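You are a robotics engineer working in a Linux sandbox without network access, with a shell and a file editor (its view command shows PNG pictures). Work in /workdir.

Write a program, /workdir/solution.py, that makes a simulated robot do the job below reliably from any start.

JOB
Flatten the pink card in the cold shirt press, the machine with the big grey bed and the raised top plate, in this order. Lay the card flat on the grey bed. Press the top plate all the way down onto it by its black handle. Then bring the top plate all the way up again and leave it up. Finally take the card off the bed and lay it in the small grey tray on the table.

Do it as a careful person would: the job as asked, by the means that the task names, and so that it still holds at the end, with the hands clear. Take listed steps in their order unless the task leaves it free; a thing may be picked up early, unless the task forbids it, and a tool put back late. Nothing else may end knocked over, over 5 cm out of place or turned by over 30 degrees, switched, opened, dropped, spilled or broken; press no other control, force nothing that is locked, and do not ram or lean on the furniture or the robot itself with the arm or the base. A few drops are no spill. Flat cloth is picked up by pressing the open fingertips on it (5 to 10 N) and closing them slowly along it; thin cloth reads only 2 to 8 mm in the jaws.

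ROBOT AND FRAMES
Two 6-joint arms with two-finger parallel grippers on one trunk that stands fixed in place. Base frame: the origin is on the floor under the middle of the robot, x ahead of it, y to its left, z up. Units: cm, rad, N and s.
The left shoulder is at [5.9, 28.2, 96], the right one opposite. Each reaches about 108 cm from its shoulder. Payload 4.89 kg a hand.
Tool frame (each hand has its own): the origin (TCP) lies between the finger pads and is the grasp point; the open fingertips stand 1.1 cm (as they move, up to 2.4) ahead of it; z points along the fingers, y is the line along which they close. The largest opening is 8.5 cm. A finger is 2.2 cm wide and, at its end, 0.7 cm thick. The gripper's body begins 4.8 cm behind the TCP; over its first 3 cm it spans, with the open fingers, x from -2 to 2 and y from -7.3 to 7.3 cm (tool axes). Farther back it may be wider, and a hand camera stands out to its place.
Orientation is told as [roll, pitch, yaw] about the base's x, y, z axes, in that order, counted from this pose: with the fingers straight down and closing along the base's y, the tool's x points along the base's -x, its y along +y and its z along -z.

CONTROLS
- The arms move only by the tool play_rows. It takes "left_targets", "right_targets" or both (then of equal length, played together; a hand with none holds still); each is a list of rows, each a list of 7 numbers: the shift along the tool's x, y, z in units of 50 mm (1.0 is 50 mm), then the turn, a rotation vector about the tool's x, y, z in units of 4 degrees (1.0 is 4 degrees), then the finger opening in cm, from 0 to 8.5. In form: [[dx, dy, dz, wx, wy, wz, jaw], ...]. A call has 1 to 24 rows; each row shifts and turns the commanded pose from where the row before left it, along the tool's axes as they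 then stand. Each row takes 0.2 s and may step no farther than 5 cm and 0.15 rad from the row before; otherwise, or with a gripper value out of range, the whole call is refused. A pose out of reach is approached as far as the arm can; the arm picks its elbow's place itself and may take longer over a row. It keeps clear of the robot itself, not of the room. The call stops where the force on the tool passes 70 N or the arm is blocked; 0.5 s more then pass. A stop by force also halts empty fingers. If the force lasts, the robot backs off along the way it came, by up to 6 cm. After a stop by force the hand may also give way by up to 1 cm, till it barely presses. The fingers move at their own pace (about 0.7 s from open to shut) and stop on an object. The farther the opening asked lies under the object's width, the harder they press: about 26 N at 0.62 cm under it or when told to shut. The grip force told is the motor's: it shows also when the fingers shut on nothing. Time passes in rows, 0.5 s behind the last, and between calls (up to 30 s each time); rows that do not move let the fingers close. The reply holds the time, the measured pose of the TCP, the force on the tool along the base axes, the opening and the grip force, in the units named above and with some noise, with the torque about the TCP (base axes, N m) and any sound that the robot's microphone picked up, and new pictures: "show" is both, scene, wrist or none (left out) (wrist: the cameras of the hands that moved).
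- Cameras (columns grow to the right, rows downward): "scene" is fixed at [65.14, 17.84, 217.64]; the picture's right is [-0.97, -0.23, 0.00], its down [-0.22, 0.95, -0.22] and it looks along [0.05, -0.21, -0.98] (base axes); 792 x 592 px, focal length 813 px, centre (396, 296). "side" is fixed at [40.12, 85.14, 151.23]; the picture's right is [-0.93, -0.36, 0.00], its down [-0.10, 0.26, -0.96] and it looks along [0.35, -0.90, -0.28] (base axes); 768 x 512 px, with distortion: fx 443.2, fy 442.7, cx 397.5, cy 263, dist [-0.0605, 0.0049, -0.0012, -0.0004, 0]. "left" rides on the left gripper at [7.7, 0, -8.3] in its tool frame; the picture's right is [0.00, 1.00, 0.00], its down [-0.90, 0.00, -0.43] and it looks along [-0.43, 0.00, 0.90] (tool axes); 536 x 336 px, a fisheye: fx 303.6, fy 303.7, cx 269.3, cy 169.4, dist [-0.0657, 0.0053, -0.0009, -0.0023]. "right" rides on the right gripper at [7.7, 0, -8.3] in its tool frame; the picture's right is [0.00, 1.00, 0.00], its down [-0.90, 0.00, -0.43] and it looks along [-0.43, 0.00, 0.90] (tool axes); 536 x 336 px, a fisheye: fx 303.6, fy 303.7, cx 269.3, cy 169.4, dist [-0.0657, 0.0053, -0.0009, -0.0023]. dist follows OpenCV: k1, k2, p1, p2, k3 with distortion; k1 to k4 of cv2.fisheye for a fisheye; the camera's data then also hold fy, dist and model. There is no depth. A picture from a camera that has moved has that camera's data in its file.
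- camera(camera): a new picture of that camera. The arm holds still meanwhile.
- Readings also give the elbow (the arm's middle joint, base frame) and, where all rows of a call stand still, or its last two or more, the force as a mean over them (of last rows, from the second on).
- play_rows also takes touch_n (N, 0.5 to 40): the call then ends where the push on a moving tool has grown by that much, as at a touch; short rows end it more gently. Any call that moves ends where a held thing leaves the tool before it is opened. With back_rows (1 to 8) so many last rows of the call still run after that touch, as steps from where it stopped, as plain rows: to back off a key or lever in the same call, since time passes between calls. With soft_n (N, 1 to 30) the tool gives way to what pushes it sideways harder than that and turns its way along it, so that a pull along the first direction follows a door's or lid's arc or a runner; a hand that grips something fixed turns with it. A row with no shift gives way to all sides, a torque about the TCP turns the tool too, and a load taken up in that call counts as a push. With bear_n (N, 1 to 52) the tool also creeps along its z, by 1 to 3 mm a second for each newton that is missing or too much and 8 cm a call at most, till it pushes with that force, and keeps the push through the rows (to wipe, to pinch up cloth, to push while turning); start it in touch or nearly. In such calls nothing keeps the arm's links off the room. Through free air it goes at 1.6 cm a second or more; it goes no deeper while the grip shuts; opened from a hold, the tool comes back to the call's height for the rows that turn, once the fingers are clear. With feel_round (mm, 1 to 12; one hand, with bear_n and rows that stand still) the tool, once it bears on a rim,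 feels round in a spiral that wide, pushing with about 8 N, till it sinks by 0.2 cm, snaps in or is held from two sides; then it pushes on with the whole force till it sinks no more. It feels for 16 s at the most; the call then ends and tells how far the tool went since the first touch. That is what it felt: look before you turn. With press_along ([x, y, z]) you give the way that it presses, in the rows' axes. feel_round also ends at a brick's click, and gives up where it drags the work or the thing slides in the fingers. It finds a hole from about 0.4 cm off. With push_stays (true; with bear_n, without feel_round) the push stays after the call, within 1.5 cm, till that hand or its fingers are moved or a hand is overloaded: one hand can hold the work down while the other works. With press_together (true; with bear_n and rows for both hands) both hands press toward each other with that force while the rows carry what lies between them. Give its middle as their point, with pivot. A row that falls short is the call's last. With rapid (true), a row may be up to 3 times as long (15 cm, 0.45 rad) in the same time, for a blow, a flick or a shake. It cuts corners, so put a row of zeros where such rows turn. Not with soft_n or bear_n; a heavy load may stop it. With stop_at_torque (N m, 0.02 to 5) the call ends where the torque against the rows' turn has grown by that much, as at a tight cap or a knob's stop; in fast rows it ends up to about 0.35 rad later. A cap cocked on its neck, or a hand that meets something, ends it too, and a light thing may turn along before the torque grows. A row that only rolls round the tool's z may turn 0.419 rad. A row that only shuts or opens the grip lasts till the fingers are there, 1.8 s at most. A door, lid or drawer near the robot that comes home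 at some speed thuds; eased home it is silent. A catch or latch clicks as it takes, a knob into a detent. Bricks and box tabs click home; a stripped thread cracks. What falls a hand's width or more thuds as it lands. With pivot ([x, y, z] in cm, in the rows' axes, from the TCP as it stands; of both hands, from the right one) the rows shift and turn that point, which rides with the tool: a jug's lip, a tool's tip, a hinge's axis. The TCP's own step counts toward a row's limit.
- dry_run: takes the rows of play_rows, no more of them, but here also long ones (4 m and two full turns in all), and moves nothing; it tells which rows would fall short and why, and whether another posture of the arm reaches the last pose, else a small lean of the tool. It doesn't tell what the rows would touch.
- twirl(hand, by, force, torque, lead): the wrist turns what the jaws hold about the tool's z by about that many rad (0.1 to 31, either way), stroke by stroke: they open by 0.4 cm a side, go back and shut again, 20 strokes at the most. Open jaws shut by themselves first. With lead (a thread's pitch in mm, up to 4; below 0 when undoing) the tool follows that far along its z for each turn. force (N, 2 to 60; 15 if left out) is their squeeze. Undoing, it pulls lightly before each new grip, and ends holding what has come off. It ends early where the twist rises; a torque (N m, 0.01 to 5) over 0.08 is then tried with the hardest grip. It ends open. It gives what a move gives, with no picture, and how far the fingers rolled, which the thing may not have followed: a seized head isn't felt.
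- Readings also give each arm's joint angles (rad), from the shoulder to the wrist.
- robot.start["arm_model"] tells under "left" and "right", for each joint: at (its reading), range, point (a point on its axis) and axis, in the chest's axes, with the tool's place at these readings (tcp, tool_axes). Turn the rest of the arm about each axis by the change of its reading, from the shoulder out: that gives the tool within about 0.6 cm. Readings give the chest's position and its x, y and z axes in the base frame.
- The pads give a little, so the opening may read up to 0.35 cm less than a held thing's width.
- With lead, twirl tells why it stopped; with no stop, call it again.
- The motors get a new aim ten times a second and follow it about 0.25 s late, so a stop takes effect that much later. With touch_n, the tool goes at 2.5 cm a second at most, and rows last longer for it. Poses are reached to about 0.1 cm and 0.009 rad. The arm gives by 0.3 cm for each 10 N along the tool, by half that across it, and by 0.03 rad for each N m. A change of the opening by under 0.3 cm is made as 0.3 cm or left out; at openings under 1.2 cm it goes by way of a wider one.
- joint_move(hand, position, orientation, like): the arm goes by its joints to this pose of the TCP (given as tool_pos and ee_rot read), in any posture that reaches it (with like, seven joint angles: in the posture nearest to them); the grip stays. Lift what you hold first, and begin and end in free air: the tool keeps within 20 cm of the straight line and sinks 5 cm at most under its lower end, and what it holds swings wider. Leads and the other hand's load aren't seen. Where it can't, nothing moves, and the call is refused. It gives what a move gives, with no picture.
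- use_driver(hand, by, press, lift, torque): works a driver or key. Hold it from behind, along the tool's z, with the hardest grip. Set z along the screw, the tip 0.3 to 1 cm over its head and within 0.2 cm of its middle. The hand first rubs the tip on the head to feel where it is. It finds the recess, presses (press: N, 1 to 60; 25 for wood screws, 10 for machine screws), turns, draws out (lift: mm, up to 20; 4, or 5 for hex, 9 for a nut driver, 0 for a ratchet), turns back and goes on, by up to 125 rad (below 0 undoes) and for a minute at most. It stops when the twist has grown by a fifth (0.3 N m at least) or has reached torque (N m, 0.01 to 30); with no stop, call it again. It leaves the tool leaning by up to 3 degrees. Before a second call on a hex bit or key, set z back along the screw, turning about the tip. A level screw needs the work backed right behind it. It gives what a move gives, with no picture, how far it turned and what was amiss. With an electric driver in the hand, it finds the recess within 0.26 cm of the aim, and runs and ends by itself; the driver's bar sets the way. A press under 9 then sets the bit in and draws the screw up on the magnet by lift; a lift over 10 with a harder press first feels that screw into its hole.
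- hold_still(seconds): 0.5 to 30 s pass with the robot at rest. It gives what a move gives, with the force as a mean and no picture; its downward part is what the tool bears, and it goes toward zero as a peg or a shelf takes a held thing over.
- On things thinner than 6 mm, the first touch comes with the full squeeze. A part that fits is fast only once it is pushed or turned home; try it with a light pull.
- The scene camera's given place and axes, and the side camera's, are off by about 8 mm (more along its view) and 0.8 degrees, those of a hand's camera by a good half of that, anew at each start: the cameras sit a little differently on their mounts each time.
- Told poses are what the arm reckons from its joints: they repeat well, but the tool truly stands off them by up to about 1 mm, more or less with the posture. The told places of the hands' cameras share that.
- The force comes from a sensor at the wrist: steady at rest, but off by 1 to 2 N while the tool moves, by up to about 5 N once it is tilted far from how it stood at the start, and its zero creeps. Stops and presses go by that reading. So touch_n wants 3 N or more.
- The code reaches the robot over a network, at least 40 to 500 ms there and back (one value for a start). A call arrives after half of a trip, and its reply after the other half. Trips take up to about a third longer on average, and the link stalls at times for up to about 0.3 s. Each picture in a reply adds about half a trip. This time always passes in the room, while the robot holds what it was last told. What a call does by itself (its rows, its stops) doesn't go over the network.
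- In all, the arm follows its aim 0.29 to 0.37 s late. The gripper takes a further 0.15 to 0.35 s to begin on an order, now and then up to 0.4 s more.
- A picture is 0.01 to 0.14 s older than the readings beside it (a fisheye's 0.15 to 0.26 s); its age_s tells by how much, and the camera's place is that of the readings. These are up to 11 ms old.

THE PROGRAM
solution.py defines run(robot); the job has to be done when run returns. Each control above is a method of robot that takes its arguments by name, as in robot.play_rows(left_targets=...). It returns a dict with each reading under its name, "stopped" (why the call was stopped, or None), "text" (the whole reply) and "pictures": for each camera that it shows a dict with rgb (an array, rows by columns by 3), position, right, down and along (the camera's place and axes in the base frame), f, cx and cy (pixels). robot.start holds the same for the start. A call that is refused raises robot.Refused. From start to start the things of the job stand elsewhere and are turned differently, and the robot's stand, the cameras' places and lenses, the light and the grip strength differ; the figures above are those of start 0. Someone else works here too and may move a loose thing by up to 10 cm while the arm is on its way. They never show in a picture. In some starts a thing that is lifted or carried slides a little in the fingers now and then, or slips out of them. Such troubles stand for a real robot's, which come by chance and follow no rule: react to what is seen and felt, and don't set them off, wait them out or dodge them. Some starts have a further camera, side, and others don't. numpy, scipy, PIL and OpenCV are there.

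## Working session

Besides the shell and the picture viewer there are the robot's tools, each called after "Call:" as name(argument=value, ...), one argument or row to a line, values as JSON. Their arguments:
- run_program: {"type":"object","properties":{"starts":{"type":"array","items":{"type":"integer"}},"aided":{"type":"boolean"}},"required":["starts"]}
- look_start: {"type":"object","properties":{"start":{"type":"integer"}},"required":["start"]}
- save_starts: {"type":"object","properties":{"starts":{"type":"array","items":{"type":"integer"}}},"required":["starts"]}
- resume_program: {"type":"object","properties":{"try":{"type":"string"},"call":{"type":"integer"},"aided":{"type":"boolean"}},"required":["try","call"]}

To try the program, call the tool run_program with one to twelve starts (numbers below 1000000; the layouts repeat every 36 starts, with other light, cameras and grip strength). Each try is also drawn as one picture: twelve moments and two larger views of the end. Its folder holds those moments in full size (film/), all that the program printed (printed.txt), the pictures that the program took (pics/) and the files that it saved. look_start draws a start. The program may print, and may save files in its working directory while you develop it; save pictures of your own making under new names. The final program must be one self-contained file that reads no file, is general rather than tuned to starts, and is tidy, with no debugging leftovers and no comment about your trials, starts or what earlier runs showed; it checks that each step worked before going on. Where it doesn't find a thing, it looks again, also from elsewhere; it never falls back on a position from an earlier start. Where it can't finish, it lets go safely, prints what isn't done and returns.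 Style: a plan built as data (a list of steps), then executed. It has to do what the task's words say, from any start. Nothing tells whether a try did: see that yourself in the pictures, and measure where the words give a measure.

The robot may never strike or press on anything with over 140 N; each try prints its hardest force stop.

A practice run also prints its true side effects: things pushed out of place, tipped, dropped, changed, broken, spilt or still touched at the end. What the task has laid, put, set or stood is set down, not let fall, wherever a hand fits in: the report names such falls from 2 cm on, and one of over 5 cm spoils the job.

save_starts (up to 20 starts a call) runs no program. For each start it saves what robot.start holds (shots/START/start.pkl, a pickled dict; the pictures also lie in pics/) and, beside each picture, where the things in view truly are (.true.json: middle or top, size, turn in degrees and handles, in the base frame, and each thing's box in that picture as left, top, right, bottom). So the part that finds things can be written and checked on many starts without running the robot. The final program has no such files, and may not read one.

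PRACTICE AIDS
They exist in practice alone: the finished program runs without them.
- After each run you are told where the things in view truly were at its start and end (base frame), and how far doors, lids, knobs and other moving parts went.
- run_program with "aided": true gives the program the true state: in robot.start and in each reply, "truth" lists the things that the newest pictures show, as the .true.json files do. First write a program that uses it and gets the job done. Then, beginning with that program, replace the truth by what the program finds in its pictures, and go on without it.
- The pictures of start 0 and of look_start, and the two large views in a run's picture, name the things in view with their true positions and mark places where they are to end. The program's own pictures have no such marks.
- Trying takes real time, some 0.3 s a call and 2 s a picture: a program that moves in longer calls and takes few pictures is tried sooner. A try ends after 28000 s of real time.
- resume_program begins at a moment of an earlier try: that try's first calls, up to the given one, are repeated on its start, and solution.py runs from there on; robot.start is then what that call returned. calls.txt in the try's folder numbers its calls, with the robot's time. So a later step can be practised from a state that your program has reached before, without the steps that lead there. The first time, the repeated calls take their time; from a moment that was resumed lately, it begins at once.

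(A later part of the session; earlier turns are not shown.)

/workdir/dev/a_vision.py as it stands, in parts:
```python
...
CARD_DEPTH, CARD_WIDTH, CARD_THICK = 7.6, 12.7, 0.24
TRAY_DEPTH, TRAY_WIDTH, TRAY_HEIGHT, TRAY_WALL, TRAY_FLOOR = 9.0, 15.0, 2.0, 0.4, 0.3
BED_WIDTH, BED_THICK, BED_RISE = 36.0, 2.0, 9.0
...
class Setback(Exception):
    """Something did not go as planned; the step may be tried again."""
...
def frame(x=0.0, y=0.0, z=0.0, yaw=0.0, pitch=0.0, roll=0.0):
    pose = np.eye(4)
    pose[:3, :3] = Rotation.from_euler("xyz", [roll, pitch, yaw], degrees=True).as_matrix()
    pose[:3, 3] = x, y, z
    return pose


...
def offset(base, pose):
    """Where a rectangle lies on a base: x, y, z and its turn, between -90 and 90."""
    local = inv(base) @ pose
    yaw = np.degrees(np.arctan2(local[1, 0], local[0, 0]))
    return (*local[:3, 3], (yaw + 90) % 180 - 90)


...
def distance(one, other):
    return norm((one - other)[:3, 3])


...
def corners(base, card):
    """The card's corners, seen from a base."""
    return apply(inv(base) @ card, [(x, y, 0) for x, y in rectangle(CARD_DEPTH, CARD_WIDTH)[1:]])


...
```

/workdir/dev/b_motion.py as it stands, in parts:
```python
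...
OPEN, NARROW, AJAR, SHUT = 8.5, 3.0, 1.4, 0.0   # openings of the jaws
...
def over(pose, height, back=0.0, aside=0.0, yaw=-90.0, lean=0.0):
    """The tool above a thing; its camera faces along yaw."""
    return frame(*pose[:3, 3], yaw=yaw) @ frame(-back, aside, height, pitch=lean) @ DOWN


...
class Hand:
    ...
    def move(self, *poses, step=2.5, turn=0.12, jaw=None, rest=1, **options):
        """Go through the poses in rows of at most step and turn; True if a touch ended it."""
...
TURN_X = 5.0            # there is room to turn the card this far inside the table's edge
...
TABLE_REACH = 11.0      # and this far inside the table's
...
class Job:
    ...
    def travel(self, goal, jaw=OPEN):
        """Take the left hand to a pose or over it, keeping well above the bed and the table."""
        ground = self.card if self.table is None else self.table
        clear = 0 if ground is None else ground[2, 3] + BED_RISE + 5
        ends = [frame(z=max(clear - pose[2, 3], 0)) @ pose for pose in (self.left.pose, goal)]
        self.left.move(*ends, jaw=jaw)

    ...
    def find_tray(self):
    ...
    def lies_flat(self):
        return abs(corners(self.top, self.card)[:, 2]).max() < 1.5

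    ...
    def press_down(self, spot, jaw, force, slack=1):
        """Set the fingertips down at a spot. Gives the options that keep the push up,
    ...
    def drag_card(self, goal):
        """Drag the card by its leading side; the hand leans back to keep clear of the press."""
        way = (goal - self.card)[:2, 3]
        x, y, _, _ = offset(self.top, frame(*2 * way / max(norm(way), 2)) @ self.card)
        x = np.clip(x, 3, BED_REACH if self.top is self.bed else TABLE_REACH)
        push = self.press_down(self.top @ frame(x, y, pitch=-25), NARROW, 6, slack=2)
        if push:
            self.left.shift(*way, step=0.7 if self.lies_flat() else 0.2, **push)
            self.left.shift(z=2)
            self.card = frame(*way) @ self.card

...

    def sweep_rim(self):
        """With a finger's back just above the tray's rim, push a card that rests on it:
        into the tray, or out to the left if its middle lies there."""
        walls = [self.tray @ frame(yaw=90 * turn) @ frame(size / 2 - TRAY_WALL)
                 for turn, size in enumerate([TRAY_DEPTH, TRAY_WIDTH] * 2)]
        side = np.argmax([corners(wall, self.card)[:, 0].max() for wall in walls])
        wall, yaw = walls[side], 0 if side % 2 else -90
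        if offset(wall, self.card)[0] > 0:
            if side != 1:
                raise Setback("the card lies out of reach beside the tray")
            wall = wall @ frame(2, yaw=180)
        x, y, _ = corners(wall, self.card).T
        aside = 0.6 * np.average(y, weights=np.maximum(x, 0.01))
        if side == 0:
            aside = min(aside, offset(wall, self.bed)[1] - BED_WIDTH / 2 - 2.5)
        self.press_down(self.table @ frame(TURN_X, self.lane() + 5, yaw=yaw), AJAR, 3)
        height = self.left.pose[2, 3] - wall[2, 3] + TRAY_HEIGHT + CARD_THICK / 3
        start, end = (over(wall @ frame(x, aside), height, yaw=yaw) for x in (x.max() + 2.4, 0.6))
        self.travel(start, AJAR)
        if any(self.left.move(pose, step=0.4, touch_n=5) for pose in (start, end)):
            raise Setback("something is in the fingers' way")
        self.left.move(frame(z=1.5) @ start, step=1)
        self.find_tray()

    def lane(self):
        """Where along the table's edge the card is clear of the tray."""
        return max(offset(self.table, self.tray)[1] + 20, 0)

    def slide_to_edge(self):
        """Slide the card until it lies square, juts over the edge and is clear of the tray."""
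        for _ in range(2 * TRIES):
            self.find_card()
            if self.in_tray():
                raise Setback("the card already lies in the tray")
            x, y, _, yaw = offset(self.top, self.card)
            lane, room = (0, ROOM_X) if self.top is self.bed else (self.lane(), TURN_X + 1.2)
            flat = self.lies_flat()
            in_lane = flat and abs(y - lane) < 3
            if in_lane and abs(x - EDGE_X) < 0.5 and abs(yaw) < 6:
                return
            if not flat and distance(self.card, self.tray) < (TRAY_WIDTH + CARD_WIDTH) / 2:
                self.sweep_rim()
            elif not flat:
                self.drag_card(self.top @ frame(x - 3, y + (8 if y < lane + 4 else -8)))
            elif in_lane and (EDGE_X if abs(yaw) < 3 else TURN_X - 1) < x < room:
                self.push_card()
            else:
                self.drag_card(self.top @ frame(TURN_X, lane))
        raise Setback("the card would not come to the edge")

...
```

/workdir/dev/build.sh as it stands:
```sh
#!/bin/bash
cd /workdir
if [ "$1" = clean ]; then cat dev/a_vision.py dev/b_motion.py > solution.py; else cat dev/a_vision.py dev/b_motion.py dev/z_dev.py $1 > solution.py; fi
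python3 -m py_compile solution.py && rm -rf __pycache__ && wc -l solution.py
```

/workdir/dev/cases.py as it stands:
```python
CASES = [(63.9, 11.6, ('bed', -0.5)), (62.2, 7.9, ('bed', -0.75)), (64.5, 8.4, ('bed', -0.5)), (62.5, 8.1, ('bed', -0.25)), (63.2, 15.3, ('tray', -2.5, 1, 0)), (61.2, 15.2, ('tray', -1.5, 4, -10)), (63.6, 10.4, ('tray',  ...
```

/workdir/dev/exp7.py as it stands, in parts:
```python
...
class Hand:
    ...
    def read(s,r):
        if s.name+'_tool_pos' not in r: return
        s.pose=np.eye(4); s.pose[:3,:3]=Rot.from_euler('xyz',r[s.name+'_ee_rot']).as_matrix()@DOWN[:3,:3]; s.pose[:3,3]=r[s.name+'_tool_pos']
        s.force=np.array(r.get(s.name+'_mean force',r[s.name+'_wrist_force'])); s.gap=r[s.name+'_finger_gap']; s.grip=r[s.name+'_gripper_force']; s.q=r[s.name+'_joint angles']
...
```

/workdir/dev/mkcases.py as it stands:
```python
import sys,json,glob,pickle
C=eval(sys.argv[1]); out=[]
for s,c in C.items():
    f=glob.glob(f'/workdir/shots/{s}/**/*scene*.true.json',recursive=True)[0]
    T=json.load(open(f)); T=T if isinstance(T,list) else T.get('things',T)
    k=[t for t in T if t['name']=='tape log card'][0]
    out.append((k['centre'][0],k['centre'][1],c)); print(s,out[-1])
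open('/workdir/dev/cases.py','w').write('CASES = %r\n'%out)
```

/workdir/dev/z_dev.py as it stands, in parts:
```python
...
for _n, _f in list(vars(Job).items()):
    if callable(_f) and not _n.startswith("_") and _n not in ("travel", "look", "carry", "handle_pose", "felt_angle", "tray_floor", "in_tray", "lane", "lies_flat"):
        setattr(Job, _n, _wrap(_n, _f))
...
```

Call:
run_program(
  starts=[22,0,4,2,10,3,28],
  aided=true,
)

```text
start 22: the program ran to its end; ended at 1316 s after 550 calls; force stops 0; side effects: card doesn't lie flat; picture: runs/018_start22/film.png
truly, at the start (base frame, cm): tape log card middle [63.9, 11.6, 86.1], turned -90.0 degrees; shirt press bed top [87.0, 9.0, 95.0], turned -90.0 degrees; shirt press platen middle [95.1, 9.0, 117.4], turned to 55.0 degrees (shut 0.0, open 55.0); blank badge tray top [63.0, -10.0, 86.3], turned -90.0 degrees; old notes cassette middle [64.0, -27.0, 86.4], turned -85.0 degrees; badge press lever middle [92.5, -31.0, 126.8], turned to -0.0 degrees (shut 0.0, open 60.0); scrap tape reel middle [66.0, -44.0, 86.5], turned 15.0 degrees; blank badge tray middle [63.0, -10.0, 87.0], turned -90.0 degrees
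truly, at the end (base frame, cm): tape log card middle [66.9, 14.3, 87.7], turned -90.0 degrees; shirt press bed top [87.0, 9.0, 95.0], turned -90.0 degrees; shirt press platen middle [95.1, 9.0, 117.4], turned to 55.0 degrees (shut 0.0, open 55.0); blank badge tray top [63.0, -10.0, 86.3], turned -90.0 degrees; old notes cassette middle [64.0, -27.0, 86.4], turned -85.0 degrees; scrap tape reel middle [66.0, -44.0, 86.5], turned 15.0 degrees; blank badge tray middle [63.0, -10.0, 87.0], turned -90.0 degrees; bulk eraser switch middle [76.0, -54.0, 90.3], turned to -0.0 degrees (shut 0.0, open 50.0); sticky tape reel middle [66.2, -64.0, 86.5], turned 25.0 degrees
truly, parts that move: shirt press platen turns from 0 (shut) to 55 (open) degrees: 55 at the start, 55 to 55 on the way, 55 at the end; badge press lever turns from 0 (shut) to 60 (open) degrees: -0 at the start, -0 to -0 on the way, -0 at the end; bulk eraser switch turns from 0 (shut) to 50 (open) degrees: -0 at the start, -0 to -0 on the way, -0 at the end; shirt press switch turns from 0 (shut) to 50 (open) degrees: -0 at the start, -0 to -0 on the way, -0 at the end; badge press ram slides from 0 (shut) to 52 (open) mm: 0 at the start, 0 to 0 on the way, 0 at the end
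case bed [-0.5] landed [-2.2 -0.1 -7.1] -90.0 150
Setback in check_on_bed: the card does not lie flat on the bed
Setback in acts: the card would not come to the edge
Setback in check_on_bed: the card does not lie flat on the bed
Setback in acts: the card would not come to the edge
Setback in check_on_bed: the card does not lie flat on the bed
Setback in acts: the card would not come to the edge
Setback in check_on_bed: the card does not lie flat on the bed
Not done: lay the card flat on the bed; move the hands clear.

start 0: the program ran to its end; ended at 281 s after 126 calls; force stops 0; side effects: none; picture: runs/018_start0/film.png
truly, at the start (base frame, cm): tape log card middle [62.2, 7.9, 86.1], turned -89.0 degrees; shirt press bed top [87.0, 4.0, 95.0], turned -90.0 degrees; shirt press platen middle [95.1, 4.0, 117.4], turned to 55.0 degrees (shut 0.0, open 55.0); blank badge tray top [63.0, -15.0, 86.3], turned -90.0 degrees; old notes cassette middle [64.0, -32.0, 86.4], turned -85.0 degrees; blank badge tray middle [63.0, -15.0, 87.0], turned -90.0 degrees; badge press lever middle [92.5, -36.0, 126.8], turned to -0.0 degrees (shut 0.0, open 60.0); scrap tape reel middle [66.0, -49.0, 86.5], turned 15.0 degrees
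truly, at the end (base frame, cm): tape log card middle [78.2, 3.9, 95.1], turned -91.0 degrees; shirt press bed top [87.0, 4.0, 95.0], turned -90.0 degrees; shirt press platen middle [95.1, 4.0, 117.4], turned to 55.0 degrees (shut 0.0, open 55.0); blank badge tray top [63.0, -15.0, 86.3], turned -90.0 degrees; old notes cassette middle [64.0, -32.0, 86.4], turned -85.0 degrees; scrap tape reel middle [66.0, -49.0, 86.5], turned 15.0 degrees; blank badge tray middle [63.0, -15.0, 87.0], turned -90.0 degrees; bulk eraser switch middle [76.0, -59.0, 90.3], turned to -0.0 degrees (shut 0.0, open 50.0)
truly, parts that move: shirt press platen turns from 0 (shut) to 55 (open) degrees: 55 at the start, 55 to 55 on the way, 55 at the end; badge press lever turns from 0 (shut) to 60 (open) degrees: -0 at the start, -0 to -0 on the way, -0 at the end; bulk eraser switch turns from 0 (shut) to 50 (open) degrees: -0 at the start, -0 to -0 on the way, -0 at the end; badge press ram slides from 0 (shut) to 52 (open) mm: 0 at the start, 0 to 0 on the way, 0 at the end; shirt press switch turns from 0 (shut) to 50 (open) degrees: -0 at the start, -0 to -0 on the way, -0 at the end
case bed [-0.75] landed [-4.1 -1.5  3.3] -90.0 25
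Setback in check_on_bed: the card does not lie flat on the bed
Done: the card was pressed and lies in the tray.

start 4: the program ran to its end; ended at 268 s after 130 calls; force stops 0; side effects: none; picture: runs/018_start4/film.png
truly, at the start (base frame, cm): tape log card middle [64.5, 8.4, 86.1], turned 79.0 degrees; shirt press bed top [87.0, 4.0, 95.0], turned -90.0 degrees; shirt press platen middle [95.1, 4.0, 117.4], turned to 55.0 degrees (shut 0.0, open 55.0); blank badge tray top [63.0, -15.0, 86.3], turned -90.0 degrees; old notes cassette middle [64.0, -32.0, 86.4], turned -85.0 degrees; blank badge tray middle [63.0, -15.0, 87.0], turned -90.0 degrees; badge press lever middle [92.5, -36.0, 126.8], turned to -0.0 degrees (shut 0.0, open 60.0); scrap tape reel middle [66.0, -49.0, 86.5], turned 15.0 degrees
truly, at the end (base frame, cm): tape log card middle [78.5, 4.0, 95.1], turned 91.0 degrees; shirt press bed top [87.0, 4.0, 95.0], turned -90.0 degrees; shirt press platen middle [95.1, 4.0, 117.4], turned to 55.0 degrees (shut 0.0, open 55.0); blank badge tray top [63.0, -15.0, 86.3], turned -90.0 degrees; old notes cassette middle [64.0, -32.0, 86.4], turned -85.0 degrees; scrap tape reel middle [66.0, -49.0, 86.5], turned 15.0 degrees; blank badge tray middle [63.0, -15.0, 87.0], turned -90.0 degrees
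truly, parts that move: shirt press platen turns from 0 (shut) to 55 (open) degrees: 55 at the start, 55 to 55 on the way, 55 at the end; badge press lever turns from 0 (shut) to 60 (open) degrees: -0 at the start, -0 to -0 on the way, -0 at the end; bulk eraser switch turns from 0 (shut) to 50 (open) degrees: -0 at the start, -0 to -0 on the way, -0 at the end; badge press ram slides from 0 (shut) to 52 (open) mm: 0 at the start, 0 to 0 on the way, 0 at the end; shirt press switch turns from 0 (shut) to 50 (open) degrees: -0 at the start, -0 to -0 on the way, -0 at the end
case bed [-0.5] landed [-4.8  1.5 -8.9] 90.0 180
Setback in check_on_bed: the card does not lie flat on the bed
Done: the card was pressed and lies in the tray.

start 2: the program ran to its end; ended at 310 s after 139 calls; force stops 0; side effects: none; picture: runs/018_start2/film.png
truly, at the start (base frame, cm): tape log card middle [62.5, 8.1, 86.1], turned -10.0 degrees; shirt press bed top [87.0, -1.0, 95.0], turned -90.0 degrees; shirt press platen middle [95.1, -1.0, 117.4], turned to 55.0 degrees (shut 0.0, open 55.0); blank badge tray top [63.0, -20.0, 86.3], turned -90.0 degrees; blank badge tray middle [63.0, -20.0, 87.0], turned -90.0 degrees; old notes cassette middle [64.0, -37.0, 86.4], turned -85.0 degrees; badge press lever middle [92.5, -41.0, 126.8], turned to -0.0 degrees (shut 0.0, open 60.0)
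truly, at the end (base frame, cm): 
truly, parts that move: shirt press platen turns from 0 (shut) to 55 (open) degrees: 55 at the start, 55 to 55 on the way, 55 at the end; badge press lever turns from 0 (shut) to 60 (open) degrees: -0 at the start, -0 to -0 on the way, -0 at the end; badge press ram slides from 0 (shut) to 52 (open) mm: 0 at the start, 0 to 0 on the way, 0 at the end; shirt press switch turns from 0 (shut) to 50 (open) degrees: -0 at the start, -0 to -0 on the way, -0 at the end
case bed [-0.25] landed [-6.2  1.2 -8.9] -85.0 180
Setback in check_on_bed: the card does not lie flat on the bed
Done: the card was pressed and lies in the tray.

start 10: the program ran to its end; ended at 292 s after 130 calls; force stops 0; side effects: none; picture: runs/018_start10/film.png
truly, at the start (base frame, cm): tape log card middle [63.2, 15.3, 86.1], turned 89.0 degrees; shirt press bed top [87.0, 9.0, 95.0], turned -90.0 degrees; shirt press platen middle [95.1, 9.0, 117.4], turned to 55.0 degrees (shut 0.0, open 55.0); blank badge tray top [63.0, -10.0, 86.3], turned -90.0 degrees; old notes cassette middle [64.0, -27.0, 86.4], turned -85.0 degrees; badge press lever middle [92.5, -31.0, 126.8], turned to -0.0 degrees (shut 0.0, open 60.0); scrap tape reel middle [66.0, -44.0, 86.5], turned 15.0 degrees; blank badge tray middle [63.0, -10.0, 87.0], turned -90.0 degrees
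truly, at the end (base frame, cm): tape log card middle [62.6, -9.0, 86.4], turned 90.0 degrees; shirt press bed top [87.0, 9.0, 95.0], turned -90.0 degrees; shirt press platen middle [95.1, 9.0, 117.4], turned to 55.0 degrees (shut 0.0, open 55.0); blank badge tray top [63.1, -10.0, 86.3], turned -90.0 degrees; old notes cassette middle [64.0, -27.0, 86.4], turned -85.0 degrees; scrap tape reel middle [66.0, -44.0, 86.5], turned 15.0 degrees; blank badge tray middle [63.1, -10.0, 87.0], turned -90.0 degrees; bulk eraser switch middle [76.0, -54.0, 90.3], turned to -0.0 degrees (shut 0.0, open 50.0); sticky tape reel middle [66.2, -64.0, 86.5], turned 25.0 degrees
truly, parts that move: shirt press platen turns from 0 (shut) to 55 (open) degrees: 55 at the start, 55 to 55 on the way, 55 at the end; badge press lever turns from 0 (shut) to 60 (open) degrees: -0 at the start, -0 to -0 on the way, -0 at the end; bulk eraser switch turns from 0 (shut) to 50 (open) degrees: -0 at the start, -0 to -0 on the way, -0 at the end; shirt press switch turns from 0 (shut) to 50 (open) degrees: -0 at the start, -0 to -0 on the way, -0 at the end; badge press ram slides from 0 (shut) to 52 (open) mm: 0 at the start, 0 to 0 on the way, 0 at the end
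case tray [-2.5, 1, 0] landed [-1.9  0.9 -0.6] 90.0 17
Setback in check_in_tray: the card does not lie flat in the tray
Setback in acts: the card already lies in the tray
Done: the card was pressed and lies in the tray.

start 3: the program ran to its end; ended at 564 s after 268 calls; force stops 0; side effects: none; picture: runs/018_start3/film.png
truly, at the start (base frame, cm): tape log card middle [61.2, 15.2, 86.1], turned -59.0 degrees; shirt press bed top [87.0, 9.0, 95.0], turned -90.0 degrees; shirt press platen middle [95.1, 9.0, 117.4], turned to 55.0 degrees (shut 0.0, open 55.0); blank badge tray top [63.0, -10.0, 86.3], turned -90.0 degrees; old notes cassette middle [64.0, -27.0, 86.4], turned -85.0 degrees; badge press lever middle [92.5, -31.0, 126.8], turned to -0.0 degrees (shut 0.0, open 60.0); scrap tape reel middle [66.0, -44.0, 86.5], turned 15.0 degrees; blank badge tray middle [63.0, -10.0, 87.0], turned -90.0 degrees
truly, at the end (base frame, cm): tape log card middle [62.7, -12.6, 86.4], turned -90.0 degrees; shirt press bed top [87.0, 9.0, 95.0], turned -90.0 degrees; shirt press platen middle [95.1, 9.0, 117.4], turned to 55.0 degrees (shut 0.0, open 55.0); blank badge tray top [63.2, -12.7, 86.3], turned -89.0 degrees; old notes cassette middle [64.0, -27.0, 86.4], turned -85.0 degrees; scrap tape reel middle [66.0, -44.0, 86.5], turned 15.0 degrees; blank badge tray middle [63.2, -12.7, 87.0], turned -89.0 degrees; bulk eraser switch middle [76.0, -54.0, 90.3], turned to -0.0 degrees (shut 0.0, open 50.0); sticky tape reel middle [66.2, -64.0, 86.5], turned 25.0 degrees
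truly, parts that move: shirt press platen turns from 0 (shut) to 55 (open) degrees: 55 at the start, 55 to 55 on the way, 55 at the end; badge press lever turns from 0 (shut) to 60 (open) degrees: -0 at the start, -0 to -0 on the way, -0 at the end; bulk eraser switch turns from 0 (shut) to 50 (open) degrees: -0 at the start, -0 to -0 on the way, -0 at the end; badge press ram slides from 0 (shut) to 52 (open) mm: 0 at the start, 0 to 0 on the way, 0 at the end; shirt press switch turns from 0 (shut) to 50 (open) degrees: -0 at the start, -0 to -0 on the way, -0 at the end
case tray [-1.5, 4, -10] landed [-1.6  3.7  0.1] -102.0 0
Setback in check_in_tray: the card does not lie flat in the tray
Setback in acts: something is in the fingers' way
Setback in check_in_tray: the card does not lie flat in the tray
Setback in acts: something is in the fingers' way
Setback in check_in_tray: the card does not lie flat in the tray
Setback in acts: the card already lies in the tray
Done: the card was pressed and lies in the tray.

start 28: the program ran to its end; ended at 410 s after 180 calls; force stops 0; side effects: card doesn't lie flat; picture: runs/018_start28/film.png
truly, at the start (base frame, cm): tape log card middle [63.6, 10.4, 86.1], turned -111.0 degrees; shirt press bed top [87.0, 4.0, 95.0], turned -90.0 degrees; shirt press platen middle [95.1, 4.0, 117.4], turned to 55.0 degrees (shut 0.0, open 55.0); blank badge tray top [63.0, -15.0, 86.3], turned -90.0 degrees; old notes cassette middle [64.0, -32.0, 86.4], turned -85.0 degrees; blank badge tray middle [63.0, -15.0, 87.0], turned -90.0 degrees; badge press lever middle [92.5, -36.0, 126.8], turned to -0.0 degrees (shut 0.0, open 60.0); scrap tape reel middle [66.0, -49.0, 86.5], turned 15.0 degrees
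truly, at the end (base frame, cm): tape log card middle [62.8, -17.8, 87.3], turned -88.0 degrees; shirt press bed top [87.0, 4.0, 95.0], turned -90.0 degrees; shirt press platen middle [95.1, 4.0, 117.4], turned to 55.0 degrees (shut 0.0, open 55.0); blank badge tray top [63.0, -15.0, 86.3], turned -90.0 degrees; old notes cassette middle [64.0, -32.0, 86.4], turned -85.0 degrees; scrap tape reel middle [66.0, -49.0, 86.5], turned 15.0 degrees; blank badge tray middle [63.0, -15.0, 87.0], turned -90.0 degrees; bulk eraser switch middle [76.0, -59.0, 90.3], turned to -0.0 degrees (shut 0.0, open 50.0)
truly, parts that move: shirt press platen turns from 0 (shut) to 55 (open) degrees: 55 at the start, 55 to 55 on the way, 55 at the end; badge press lever turns from 0 (shut) to 60 (open) degrees: -0 at the start, -0 to -0 on the way, -0 at the end; bulk eraser switch turns from 0 (shut) to 50 (open) degrees: -0 at the start, -0 to -0 on the way, -0 at the end; badge press ram slides from 0 (shut) to 52 (open) mm: 0 at the start, 0 to 0 on the way, 0 at the end; shirt press switch turns from 0 (shut) to 50 (open) degrees: -0 at the start, -0 to -0 on the way, -0 at the end
case tray [0, -3, 0] landed [-0.3 -2.9 -0.8] -88.0 10
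Setback in check_in_tray: the card does not lie flat in the tray
Setback in acts: the left hand could not reach
Setback in check_in_tray: the card does not lie flat in the tray
Setback in acts: the left hand could not reach
Setback in check_in_tray: the card does not lie flat in the tray
Setback in acts: the left hand could not reach
Setback in check_in_tray: the card does not lie flat in the tray
Not done: lay the card in the tray; move the hands clear.
```

```bash
cd /workdir && F='search\|fit \|CAM\|find_card t\|retire\|let_go\|find_tray t'; echo == 22; awk '/check_on_bed/{f=1} f' runs/018_start22/log.txt | grep -v "$F" | grep "== card\|drag_card\|TOUCH" | head -22 | cut -c1-130; echo == 3;  awk '/release_card/{f=1} f' runs/018_start3/log.txt | grep -v "$F" | grep "== \|sweep_rim\|SETBACK" | grep -v " 99\.\| 100\.\| 9[12]\.[0-9]* *\] F"| head -40 | cut -c1-130; echo == 28; awk '/release_card/{f=1} f' runs/018_start28/log.txt | grep -v "$F" | grep "== \|sweep_rim\|SETBACK" | head -8 | cut -c1-300
```

```text
== 22
   == card [67.7   9.1  87.81  0.06] err [-0.3   0.   -0.33  0.06] ('flat', False, 'tilt 37 true', 150)
#108 press_down t=242 l p=[66.96 11.04 90.32] F=[-1.4 -0.3  2.4] gap=3.01 g=0.0 ('touch_n', 3) TOUCH
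#110 drag_card t=249 l p=[65.3  15.62 89.37] F=[-0.8 -1.9  4.6] gap=3.01 g=0.5 ('bear_n', 6) 
#111 drag_card t=254 l p=[64.1  19.16 88.61] F=[ 2.2 -2.2  7.1] gap=3.01 g=0.0 ('bear_n', 6) 
#112 drag_card t=256 l p=[64.03 19.19 90.32] F=[-0.4  0.   0.5] gap=3.01 g=0.1 
   == card [67.65  9.42 87.76 -0.05] err [-0.25  0.02 -0.28 -0.05] ('flat', False, 'tilt 35 true', 151)
#125 press_down t=287 l p=[66.87 11.3  90.29] F=[-1.  -0.5  2.7] gap=3.01 g=0.0 ('touch_n', 3) TOUCH
#127 drag_card t=295 l p=[65.22 15.87 89.4 ] F=[-1.  -1.7  3.9] gap=3.01 g=1.2 ('bear_n', 6) 
#128 drag_card t=300 l p=[64.01 19.46 88.58] F=[-0.4 -3.5  5.6] gap=3.01 g=1.1 ('bear_n', 6) 
#129 drag_card t=301 l p=[63.94 19.48 90.35] F=[-0.5 -0.3  1. ] gap=3.01 g=0.1 
   == card [68.27  9.83 86.56  0.11] err [ 0.57  0.03 -1.48  0.11] ('flat', False, 'tilt 23 true', 152)
#142 press_down t=333 l p=[67.08 11.7  90.4 ] F=[-0.6 -0.2  2.2] gap=3.04 g=0.1 ('touch_n', 3) TOUCH
#144 drag_card t=340 l p=[65.38 16.26 89.5 ] F=[-0.5 -1.7  3.1] gap=3.04 g=1.1 ('bear_n', 6) 
#145 drag_card t=345 l p=[64.2  19.81 88.59] F=[ 1.7 -2.2  5.9] gap=3.04 g=0.0 ('bear_n', 6) 
#146 drag_card t=347 l p=[64.2  19.84 90.34] F=[-0.3 -0.3  1. ] gap=3.04 g=0.0 
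   == card [68.17 10.18 86.61  0.06] err [ 0.57  0.08 -1.43  0.06] ('flat', False, 'tilt 21 true', 152)
#159 press_down t=378 l p=[67.04 12.07 90.4 ] F=[-1.   0.   2.2] gap=3.01 g=0.3 ('touch_n', 3) TOUCH
#161 drag_card t=386 l p=[65.37 16.55 89.53] F=[-1.3 -1.5  2.8] gap=3.01 g=0.8 ('bear_n', 6) 
#162 drag_card t=391 l p=[64.16 20.13 88.58] F=[ 0.6 -2.7  5.1] gap=3.01 g=0.1 ('bear_n', 6) 
#163 drag_card t=392 l p=[64.1  20.15 90.4 ] F=[-0.5 -0.4  0.9] gap=3.01 g=0.0 
   == card [68.08 10.63 86.66  0.13] err [ 0.58  0.03 -1.28  0.13] ('flat', False, 'tilt 18 true', 153)
#176 press_down t=424 l p=[67.26 12.57 90.52] F=[-0.9 -0.3  2. ] gap=3.01 g=0.5 ('touch_n', 3) TOUCH
== 3
   == card [ 61.39  -6.17  88.29 -12.69] err [-0.02  0.03  0.05 -0.69] ('flat', False, 'tilt 1 true', 0)
SETBACK check_in_tray the card does not lie flat in the tray
   == tray [63.08 -9.86 88.02 -0.06] err [-0.02  0.14  0.02 -0.06] 
   == card [ 61.39  -6.17  88.3  -12.64] err [-0.01  0.03  0.06 -0.64] ('flat', False, 'tilt 1 true', 0)
#107 sweep_rim t=214 l p=[62.19  3.27 90.62] F=[0.7 0.  0.6] gap=1.4 g=0.0 ('touch_n', 5) 
#108 sweep_rim t=215 l p=[62.19  3.27 90.64] F=[ 0.6 -0.1  0.7] gap=1.4 g=0.0 ('touch_n', 5) 
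#109 sweep_rim t=218 l p=[62.2  -1.43 90.47] F=[ 0.7 -0.3  0.5] gap=1.4 g=0.0 ('touch_n', 5) TOUCH
SETBACK sweep_rim something is in the fingers' way
SETBACK slide_to_edge something is in the fingers' way
   == card [ 61.4   -5.45  88.3  -13.12] err [-0.01  0.05  0.06 -0.12] ('flat', False, 'tilt 1 true', 0)
SETBACK check_in_tray the card does not lie flat in the tray
   == tray [ 63.07 -10.61  88.02   0.25] err [-0.03  0.09  0.02  0.25] 
   == card [ 61.41  -5.48  88.32 -13.11] err [ 0.    0.02  0.08 -0.11] ('flat', False, 'tilt 1 true', 0)
#139 sweep_rim t=286 l p=[62.36  3.98 90.54] F=[ 0.  -0.6  1. ] gap=1.4 g=0.1 ('touch_n', 5) 
#140 sweep_rim t=287 l p=[62.36  3.98 90.56] F=[ 0.1 -0.6  0.8] gap=1.4 g=0.1 ('touch_n', 5) 
#141 sweep_rim t=292 l p=[62.49 -2.84 90.66] F=[0.5 0.7 2.4] gap=1.4 g=0.0 ('touch_n', 5) 
   == tray [ 63.08 -10.95  88.02   0.08] err [-0.02  0.15  0.02  0.08] 
   == card [ 61.33  -6.53  88.28 -15.15] err [-0.06 -0.05  0.04 -0.15] ('flat', False, 'tilt 1 true', 0)
#161 sweep_rim t=334 l p=[62.34  3.04 90.58] F=[ 0.6 -0.4  0.2] gap=1.4 g=0.1 ('touch_n', 5) 
#162 sweep_rim t=335 l p=[62.33  3.04 90.57] F=[ 0.5 -0.5  0.1] gap=1.4 g=0.2 ('touch_n', 5) 
#163 sweep_rim t=340 l p=[62.42 -3.22 90.67] F=[0.3 1.8 3.2] gap=1.4 g=0.1 ('touch_n', 5) 
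   == tray [ 63.1  -11.45  88.02   0.47] err [-0.    0.15  0.02  0.47] 
   == card [ 61.27  -7.63  88.27 -16.38] err [-0.02 -0.04  0.03 -0.38] ('flat', False, 'tilt 1 true', 0)
#183 sweep_rim t=383 l p=[62.14  1.97 90.69] F=[ 0.5 -0.2  0.7] gap=1.4 g=0.1 ('touch_n', 5) 
#184 sweep_rim t=384 l p=[62.14  1.97 90.69] F=[0.4 0.  0.5] gap=1.4 g=0.0 ('touch_n', 5) 
#185 sweep_rim t=388 l p=[62.18 -3.31 90.64] F=[ 0.5 -0.3  0.4] gap=1.44 g=0.2 ('touch_n', 5) TOUCH
SETBACK sweep_rim something is in the fingers' way
SETBACK slide_to_edge something is in the fingers' way
   == card [ 61.33  -8.88  88.32 -16.81] err [0.02 0.03 0.08 0.19] ('flat', False, 'tilt 1 true', 0)
SETBACK check_in_tray the card does not lie flat in the tray
   == tray [ 63.11 -12.08  88.02   0.43] err [0.01 0.12 0.02 0.43] 
   == card [ 61.31  -8.88  88.27 -16.84] err [0.   0.03 0.03 0.16] ('flat', False, 'tilt 1 true', 0)
#215 sweep_rim t=456 l p=[61.89  0.7  90.49] F=[ 0.3 -0.1  0.4] gap=1.4 g=0.1 ('touch_n', 5) 
#216 sweep_rim t=456 l p=[61.88  0.71 90.5 ] F=[0.2 0.  0.5] gap=1.4 g=0.1 ('touch_n', 5) 
#217 sweep_rim t=460 l p=[62.01 -4.31 90.53] F=[-0.3  0.2  1.5] gap=1.36 g=0.1 ('touch_n', 5) 
   == tray [ 63.15 -12.65  88.02   0.16] err [-0.04  0.05  0.02 -0.84] 
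   == card [ 62.   -12.37  87.6   -7.82] err [-0.01  0.03  0.06 -0.82] ('flat', False, 'tilt 14 true', 14)
#241 sweep_rim t=511 l p=[ 55.14 -15.9   90.64] F=[-0.1 -0.9  0.3] gap=1.4 g=0.0 ('touch_n', 5) 
#242 sweep_rim t=512 l p=[ 55.14 -15.9   90.65] F=[-0.1 -0.6  0.1] gap=1.4 g=0.1 ('touch_n', 5) 
#243 sweep_rim t=514 l p=[ 58.46 -15.84  90.52] F=[-0.7 -0.6 -0.9] gap=1.4 g=0.0 ('touch_n', 5) 
== 28
   == card [ 62.88 -17.69  87.63   2.29] err [0.08 0.1  0.19 0.29] ('flat', False, 'tilt 10 true', 10)
SETBACK check_in_tray the card does not lie flat in the tray
   == tray [ 63.17 -14.97  88.13   0.32] err [0.17 0.03 0.13 0.32] 
   == card [ 62.89 -17.7   87.65   2.16] err [0.1  0.1  0.21 0.16] ('flat', False, 'tilt 10 true', 10)
#108 sweep_rim t=235 l p=[ 62.72 -25.1  100.12] F=[0.3 0.9 0.6] gap=1.4 g=0.0  left hand out of reach, approached as far as the arm can: row 20 (row 20: joint 3 at its end (1 is at the shoulder); short by 1.4 cm and 0.0 rad)
SETBACK sweep_rim the left hand could not reach
SETBACK slide_to_edge the left hand could not reach
   == card [ 62.89 -17.72  87.64   2.28] err [0.09 0.08 0.2  0.28] ('flat', False, 'tilt 10 true', 10)
```

```bash
cd /workdir && python3 - <<'E'
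p='dev/b_motion.py'; s=open(p).read()
def rep(a,b):
    global s
    assert s.count(a)==1,(s.count(a),a); s=s.replace(a,b)
rep("step=0.7 if self.lies_flat() else 0.2","step=0.7")
rep('''                self.drag_card(self.top @ frame(x - 3, y + (8 if y < lane + 4 else -8)))
''','''                self.sweep_base()
''')
a=s.index('    def sweep_rim(self):'); b=s.index('    def lane(self):')
s=s[:a]+'''    def sweep(self, *poses):
        """Lead the nearly shut fingers through the poses, ready to stop at a touch."""
        self.travel(poses[0], AJAR)
        if any(self.left.move(pose, step=0.4, touch_n=5) for pose in poses):
            raise Setback("something is in the fingers' way")

    def sweep_rim(self):
        """Push a card off the tray's rim by its raised edge: into the tray, or out to the left."""
        walls = [self.tray @ frame(yaw=90 * turn) @ frame(size / 2 - TRAY_WALL)
                 for turn, size in enumerate([TRAY_DEPTH, TRAY_WIDTH] * 2)]
        side = np.argmax([corners(wall, self.card)[:, 0].max() for wall in walls])
        wall, gap, yaw = walls[side], 2.2, 0 if side % 2 else -90
        if offset(wall, self.card)[0] > 0:
            if side != 1:
                raise Setback("the card lies out of reach beside the tray")
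            wall, gap = wall @ frame(2, yaw=180), 3.8
        x, y, _ = corners(wall, self.card).T
        aside = 0.6 * np.average(y, weights=np.maximum(x, 0.01))
        if side == 0:
            aside = min(aside, offset(wall, self.bed)[1] - BED_WIDTH / 2 - 2.5)
        self.press_down(self.table @ frame(TURN_X, self.lane() + 5, yaw=yaw), AJAR, 3)
        rim = offset(wall, self.left.pose)[2] + TRAY_HEIGHT + CARD_THICK / 3
        stages = [(x.max() + 2.4, -1), (gap, -1), (gap, 0), (0.6, 0), (gap, 1)]
        self.sweep(*[over(wall @ frame(x, aside), rim + z, yaw=yaw) for x, z in stages])
        self.find_tray()

    def sweep_base(self):
        """Push a card that leans on the press's base along it, until it drops off its left end."""
        y = offset(self.table, self.card)[1] - CARD_WIDTH / 2 - 2.5
        self.sweep(*[over(self.table @ frame(TABLE_REACH, y), 3, yaw=0, lean=-25)
                     for y in (y, BED_WIDTH / 2 - 1)])
        self.card = self.table @ frame(TABLE_REACH, (BED_WIDTH + CARD_WIDTH) / 2, CARD_THICK)

'''+s[b:]
rep('''            if not flat and distance(self.card, self.tray) < (TRAY_WIDTH + CARD_WIDTH) / 2:
                self.sweep_rim()
            elif not flat:
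''','''            if not flat and distance(self.card, self.tray) < (TRAY_WIDTH + CARD_WIDTH) / 2:
                self.sweep_rim()
            elif not flat and self.top is self.table:
''')
open(p,'w').write(s)
p='dev/z_dev.py'; s=open(p).read()
rep('"lane", "lies_flat")','"lane", "lies_flat", "sweep")')
open(p,'w').write(s)
E
python3 dev/mkcases.py '{22:("bed",-0.5),10:("bed",-0.5),3:("tray",-1.5,4,-10),0:("tray",-1,7,0),1:("tray",0,11,5),4:("tray",-2,0,0)}' && dev/build.sh "dev/test_drop.py dev/cases.py"
```

```text
22 (63.9, 11.6, ('bed', -0.5))
10 (63.2, 15.3, ('bed', -0.5))
3 (61.2, 15.2, ('tray', -1.5, 4, -10))
0 (62.2, 7.9, ('tray', -1, 7, 0))
1 (64.0, 4.7, ('tray', 0, 11, 5))
4 (64.5, 8.4, ('tray', -2, 0, 0))
1003 solution.py
```

Call:
run_program(
  starts=[22,10,3,0,1,4],
  aided=true,
)

```text
start 22: the program ran to its end; ended at 292 s after 129 calls; force stops 0; side effects: none; picture: runs/019_start22/film.png
truly, at the start (base frame, cm): tape log card middle [63.9, 11.6, 86.1], turned -90.0 degrees; shirt press bed top [87.0, 9.0, 95.0], turned -90.0 degrees; shirt press platen middle [95.1, 9.0, 117.4], turned to 55.0 degrees (shut 0.0, open 55.0); blank badge tray top [63.0, -10.0, 86.3], turned -90.0 degrees; old notes cassette middle [64.0, -27.0, 86.4], turned -85.0 degrees; badge press lever middle [92.5, -31.0, 126.8], turned to -0.0 degrees (shut 0.0, open 60.0); scrap tape reel middle [66.0, -44.0, 86.5], turned 15.0 degrees; blank badge tray middle [63.0, -10.0, 87.0], turned -90.0 degrees
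truly, at the end (base frame, cm): tape log card middle [78.2, 9.1, 95.1], turned -89.0 degrees; shirt press bed top [87.0, 9.0, 95.0], turned -90.0 degrees; shirt press platen middle [95.1, 9.0, 117.4], turned to 55.0 degrees (shut 0.0, open 55.0); blank badge tray top [63.0, -10.0, 86.3], turned -90.0 degrees; old notes cassette middle [64.0, -27.0, 86.4], turned -85.0 degrees; scrap tape reel middle [66.0, -44.0, 86.5], turned 15.0 degrees; blank badge tray middle [63.0, -10.0, 87.0], turned -90.0 degrees; bulk eraser switch middle [76.0, -54.0, 90.3], turned to -0.0 degrees (shut 0.0, open 50.0); sticky tape reel middle [66.2, -64.0, 86.5], turned 25.0 degrees
truly, parts that move: shirt press platen turns from 0 (shut) to 55 (open) degrees: 55 at the start, 55 to 55 on the way, 55 at the end; badge press lever turns from 0 (shut) to 60 (open) degrees: -0 at the start, -0 to -0 on the way, -0 at the end; bulk eraser switch turns from 0 (shut) to 50 (open) degrees: -0 at the start, -0 to -0 on the way, -0 at the end; shirt press switch turns from 0 (shut) to 50 (open) degrees: -0 at the start, -0 to -0 on the way, -0 at the end; badge press ram slides from 0 (shut) to 52 (open) mm: 0 at the start, 0 to 0 on the way, 0 at the end
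case bed [-0.5] landed [-4.8  1.  -9. ] -90.0 180
Setback in check_on_bed: the card does not lie flat on the bed
Done: the card was pressed and lies in the tray.

start 10: the program ran to its end; ended at 303 s after 139 calls; force stops 0; side effects: none; picture: runs/019_start10/film.png
truly, at the start (base frame, cm): tape log card middle [63.2, 15.3, 86.1], turned 89.0 degrees; shirt press bed top [87.0, 9.0, 95.0], turned -90.0 degrees; shirt press platen middle [95.1, 9.0, 117.4], turned to 55.0 degrees (shut 0.0, open 55.0); blank badge tray top [63.0, -10.0, 86.3], turned -90.0 degrees; old notes cassette middle [64.0, -27.0, 86.4], turned -85.0 degrees; badge press lever middle [92.5, -31.0, 126.8], turned to -0.0 degrees (shut 0.0, open 60.0); scrap tape reel middle [66.0, -44.0, 86.5], turned 15.0 degrees; blank badge tray middle [63.0, -10.0, 87.0], turned -90.0 degrees
truly, at the end (base frame, cm): tape log card middle [78.3, 9.1, 95.1], turned 90.0 degrees; shirt press bed top [87.0, 9.0, 95.0], turned -90.0 degrees; shirt press platen middle [95.1, 9.0, 117.4], turned to 55.0 degrees (shut 0.0, open 55.0); blank badge tray top [63.0, -10.0, 86.3], turned -90.0 degrees; old notes cassette middle [64.0, -27.0, 86.4], turned -85.0 degrees; scrap tape reel middle [66.0, -44.0, 86.5], turned 15.0 degrees; blank badge tray middle [63.0, -10.0, 87.0], turned -90.0 degrees; bulk eraser switch middle [76.0, -54.0, 90.3], turned to -0.0 degrees (shut 0.0, open 50.0); sticky tape reel middle [66.2, -64.0, 86.5], turned 25.0 degrees
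truly, parts that move: shirt press platen turns from 0 (shut) to 55 (open) degrees: 55 at the start, 55 to 55 on the way, 55 at the end; badge press lever turns from 0 (shut) to 60 (open) degrees: -0 at the start, -0 to -0 on the way, -0 at the end; bulk eraser switch turns from 0 (shut) to 50 (open) degrees: -0 at the start, -0 to -0 on the way, -0 at the end; shirt press switch turns from 0 (shut) to 50 (open) degrees: -0 at the start, -0 to -0 on the way, -0 at the end; badge press ram slides from 0 (shut) to 52 (open) mm: 0 at the start, 0 to 0 on the way, 0 at the end
case bed [-0.5] landed [-5.6  1.8 -9. ] 90.0 180
Setback in check_on_bed: the card does not lie flat on the bed
Done: the card was pressed and lies in the tray.

start 3: the program ran to its end; ended at 421 s after 212 calls; force stops 0; side effects: none; picture: runs/019_start3/film.png
truly, at the start (base frame, cm): tape log card middle [61.2, 15.2, 86.1], turned -59.0 degrees; shirt press bed top [87.0, 9.0, 95.0], turned -90.0 degrees; shirt press platen middle [95.1, 9.0, 117.4], turned to 55.0 degrees (shut 0.0, open 55.0); blank badge tray top [63.0, -10.0, 86.3], turned -90.0 degrees; old notes cassette middle [64.0, -27.0, 86.4], turned -85.0 degrees; badge press lever middle [92.5, -31.0, 126.8], turned to -0.0 degrees (shut 0.0, open 60.0); scrap tape reel middle [66.0, -44.0, 86.5], turned 15.0 degrees; blank badge tray middle [63.0, -10.0, 87.0], turned -90.0 degrees
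truly, at the end (base frame, cm): tape log card middle [62.8, -9.6, 86.4], turned -90.0 degrees; shirt press bed top [87.0, 9.0, 95.0], turned -90.0 degrees; shirt press platen middle [95.1, 9.0, 117.4], turned to 55.0 degrees (shut 0.0, open 55.0); blank badge tray top [63.3, -10.1, 86.3], turned -89.0 degrees; old notes cassette middle [64.0, -27.0, 86.4], turned -85.0 degrees; scrap tape reel middle [66.0, -44.0, 86.5], turned 15.0 degrees; blank badge tray middle [63.3, -10.1, 87.0], turned -89.0 degrees; bulk eraser switch middle [76.0, -54.0, 90.3], turned to -0.0 degrees (shut 0.0, open 50.0); sticky tape reel middle [66.2, -64.0, 86.5], turned 25.0 degrees
truly, parts that move: shirt press platen turns from 0 (shut) to 55 (open) degrees: 55 at the start, 55 to 55 on the way, 55 at the end; badge press lever turns from 0 (shut) to 60 (open) degrees: -0 at the start, -0 to -0 on the way, -0 at the end; bulk eraser switch turns from 0 (shut) to 50 (open) degrees: -0 at the start, -0 to -0 on the way, -0 at the end; badge press ram slides from 0 (shut) to 52 (open) mm: 0 at the start, 0 to 0 on the way, 0 at the end; shirt press switch turns from 0 (shut) to 50 (open) degrees: -0 at the start, -0 to -0 on the way, -0 at the end
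case tray [-1.5, 4, -10] landed [-1.6  3.8  0.1] -101.0 0
Setback in check_in_tray: the card does not lie flat in the tray
Setback in acts: the card already lies in the tray
Setback in check_in_tray: the card does not lie flat in the tray
Setback in acts: the card already lies in the tray
Setback in check_in_tray: the card does not lie flat in the tray
Setback in acts: the card already lies in the tray
Done: the card was pressed and lies in the tray.

start 0: the program ran to its end; ended at 387 s after 167 calls; force stops 0; side effects: none; picture: runs/019_start0/film.png
truly, at the start (base frame, cm): tape log card middle [62.2, 7.9, 86.1], turned -89.0 degrees; shirt press bed top [87.0, 4.0, 95.0], turned -90.0 degrees; shirt press platen middle [95.1, 4.0, 117.4], turned to 55.0 degrees (shut 0.0, open 55.0); blank badge tray top [63.0, -15.0, 86.3], turned -90.0 degrees; old notes cassette middle [64.0, -32.0, 86.4], turned -85.0 degrees; blank badge tray middle [63.0, -15.0, 87.0], turned -90.0 degrees; badge press lever middle [92.5, -36.0, 126.8], turned to -0.0 degrees (shut 0.0, open 60.0); scrap tape reel middle [66.0, -49.0, 86.5], turned 15.0 degrees
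truly, at the end (base frame, cm): tape log card middle [63.0, -14.5, 86.4], turned -90.0 degrees; shirt press bed top [87.0, 4.0, 95.0], turned -90.0 degrees; shirt press platen middle [95.1, 4.0, 117.4], turned to 55.0 degrees (shut 0.0, open 55.0); blank badge tray top [63.0, -15.4, 86.3], turned -90.0 degrees; old notes cassette middle [64.0, -32.0, 86.4], turned -85.0 degrees; scrap tape reel middle [66.0, -49.0, 86.5], turned 15.0 degrees; blank badge tray middle [63.0, -15.4, 87.0], turned -90.0 degrees
truly, parts that move: shirt press platen turns from 0 (shut) to 55 (open) degrees: 55 at the start, 55 to 55 on the way, 55 at the end; badge press lever turns from 0 (shut) to 60 (open) degrees: -0 at the start, -0 to -0 on the way, -0 at the end; bulk eraser switch turns from 0 (shut) to 50 (open) degrees: -0 at the start, -0 to -0 on the way, -0 at the end; badge press ram slides from 0 (shut) to 52 (open) mm: 0 at the start, 0 to 0 on the way, 0 at the end; shirt press switch turns from 0 (shut) to 50 (open) degrees: -0 at the start, -0 to -0 on the way, -0 at the end
case tray [-1, 7, 0] landed [-1.1  7.   0.1] -90.0 0
Setback in check_in_tray: the card does not lie flat in the tray
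Setback in acts: the card already lies in the tray
Done: the card was pressed and lies in the tray.

start 1: the program ran to its end; ended at 331 s after 169 calls; force stops 0; side effects: none; picture: runs/019_start1/film.png
truly, at the start (base frame, cm): tape log card middle [64.0, 4.7, 86.1], turned 108.0 degrees; shirt press bed top [87.0, 4.0, 95.0], turned -90.0 degrees; shirt press platen middle [95.1, 4.0, 117.4], turned to 55.0 degrees (shut 0.0, open 55.0); blank badge tray top [63.0, -15.0, 86.3], turned -90.0 degrees; old notes cassette middle [64.0, -32.0, 86.4], turned -85.0 degrees; blank badge tray middle [63.0, -15.0, 87.0], turned -90.0 degrees; badge press lever middle [92.5, -36.0, 126.8], turned to -0.0 degrees (shut 0.0, open 60.0); scrap tape reel middle [66.0, -49.0, 86.5], turned 15.0 degrees
truly, at the end (base frame, cm): tape log card middle [62.9, -14.9, 86.4], turned 91.0 degrees; shirt press bed top [87.0, 4.0, 95.0], turned -90.0 degrees; shirt press platen middle [95.1, 4.0, 117.4], turned to 55.0 degrees (shut 0.0, open 55.0); blank badge tray top [63.2, -14.8, 86.3], turned -90.0 degrees; old notes cassette middle [64.0, -32.0, 86.4], turned -85.0 degrees; scrap tape reel middle [66.0, -49.0, 86.5], turned 15.0 degrees; blank badge tray middle [63.2, -14.8, 87.0], turned -90.0 degrees
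truly, parts that move: shirt press platen turns from 0 (shut) to 55 (open) degrees: 55 at the start, 55 to 55 on the way, 55 at the end; badge press lever turns from 0 (shut) to 60 (open) degrees: -0 at the start, -0 to -0 on the way, -0 at the end; bulk eraser switch turns from 0 (shut) to 50 (open) degrees: -0 at the start, -0 to -0 on the way, -0 at the end; badge press ram slides from 0 (shut) to 52 (open) mm: 0 at the start, 0 to 0 on the way, 0 at the end; shirt press switch turns from 0 (shut) to 50 (open) degrees: -0 at the start, -0 to -0 on the way, -0 at the end
case tray [0, 11, 5] landed [-0.1 11.3 -0.6] 98.0 12
Setback in check_in_tray: the card does not lie flat in the tray
Done: the card was pressed and lies in the tray.

start 4: the program ran to its end; ended at 295 s after 139 calls; force stops 0; side effects: none; picture: runs/019_start4/film.png
truly, at the start (base frame, cm): tape log card middle [64.5, 8.4, 86.1], turned 79.0 degrees; shirt press bed top [87.0, 4.0, 95.0], turned -90.0 degrees; shirt press platen middle [95.1, 4.0, 117.4], turned to 55.0 degrees (shut 0.0, open 55.0); blank badge tray top [63.0, -15.0, 86.3], turned -90.0 degrees; old notes cassette middle [64.0, -32.0, 86.4], turned -85.0 degrees; blank badge tray middle [63.0, -15.0, 87.0], turned -90.0 degrees; badge press lever middle [92.5, -36.0, 126.8], turned to -0.0 degrees (shut 0.0, open 60.0); scrap tape reel middle [66.0, -49.0, 86.5], turned 15.0 degrees
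truly, at the end (base frame, cm): tape log card middle [61.9, -14.9, 86.4], turned 91.0 degrees; shirt press bed top [87.0, 4.0, 95.0], turned -90.0 degrees; shirt press platen middle [95.1, 4.0, 117.4], turned to 55.0 degrees (shut 0.0, open 55.0); blank badge tray top [62.4, -15.0, 86.3], turned -90.0 degrees; old notes cassette middle [64.0, -32.0, 86.4], turned -85.0 degrees; scrap tape reel middle [66.0, -49.0, 86.5], turned 15.0 degrees; blank badge tray middle [62.4, -15.0, 87.0], turned -90.0 degrees; bulk eraser switch middle [76.0, -59.0, 90.3], turned to -0.0 degrees (shut 0.0, open 50.0)
truly, parts that move: shirt press platen turns from 0 (shut) to 55 (open) degrees: 55 at the start, 55 to 55 on the way, 55 at the end; badge press lever turns from 0 (shut) to 60 (open) degrees: -0 at the start, -0 to -0 on the way, -0 at the end; bulk eraser switch turns from 0 (shut) to 50 (open) degrees: -0 at the start, -0 to -0 on the way, -0 at the end; badge press ram slides from 0 (shut) to 52 (open) mm: 0 at the start, 0 to 0 on the way, 0 at the end; shirt press switch turns from 0 (shut) to 50 (open) degrees: -0 at the start, -0 to -0 on the way, -0 at the end
case tray [-2, 0, 0] landed [-2.8 -0.  -0.7] 89.0 17
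Setback in check_in_tray: the card does not lie flat in the tray
Setback in acts: the card already lies in the tray
Done: the card was pressed and lies in the tray.
```

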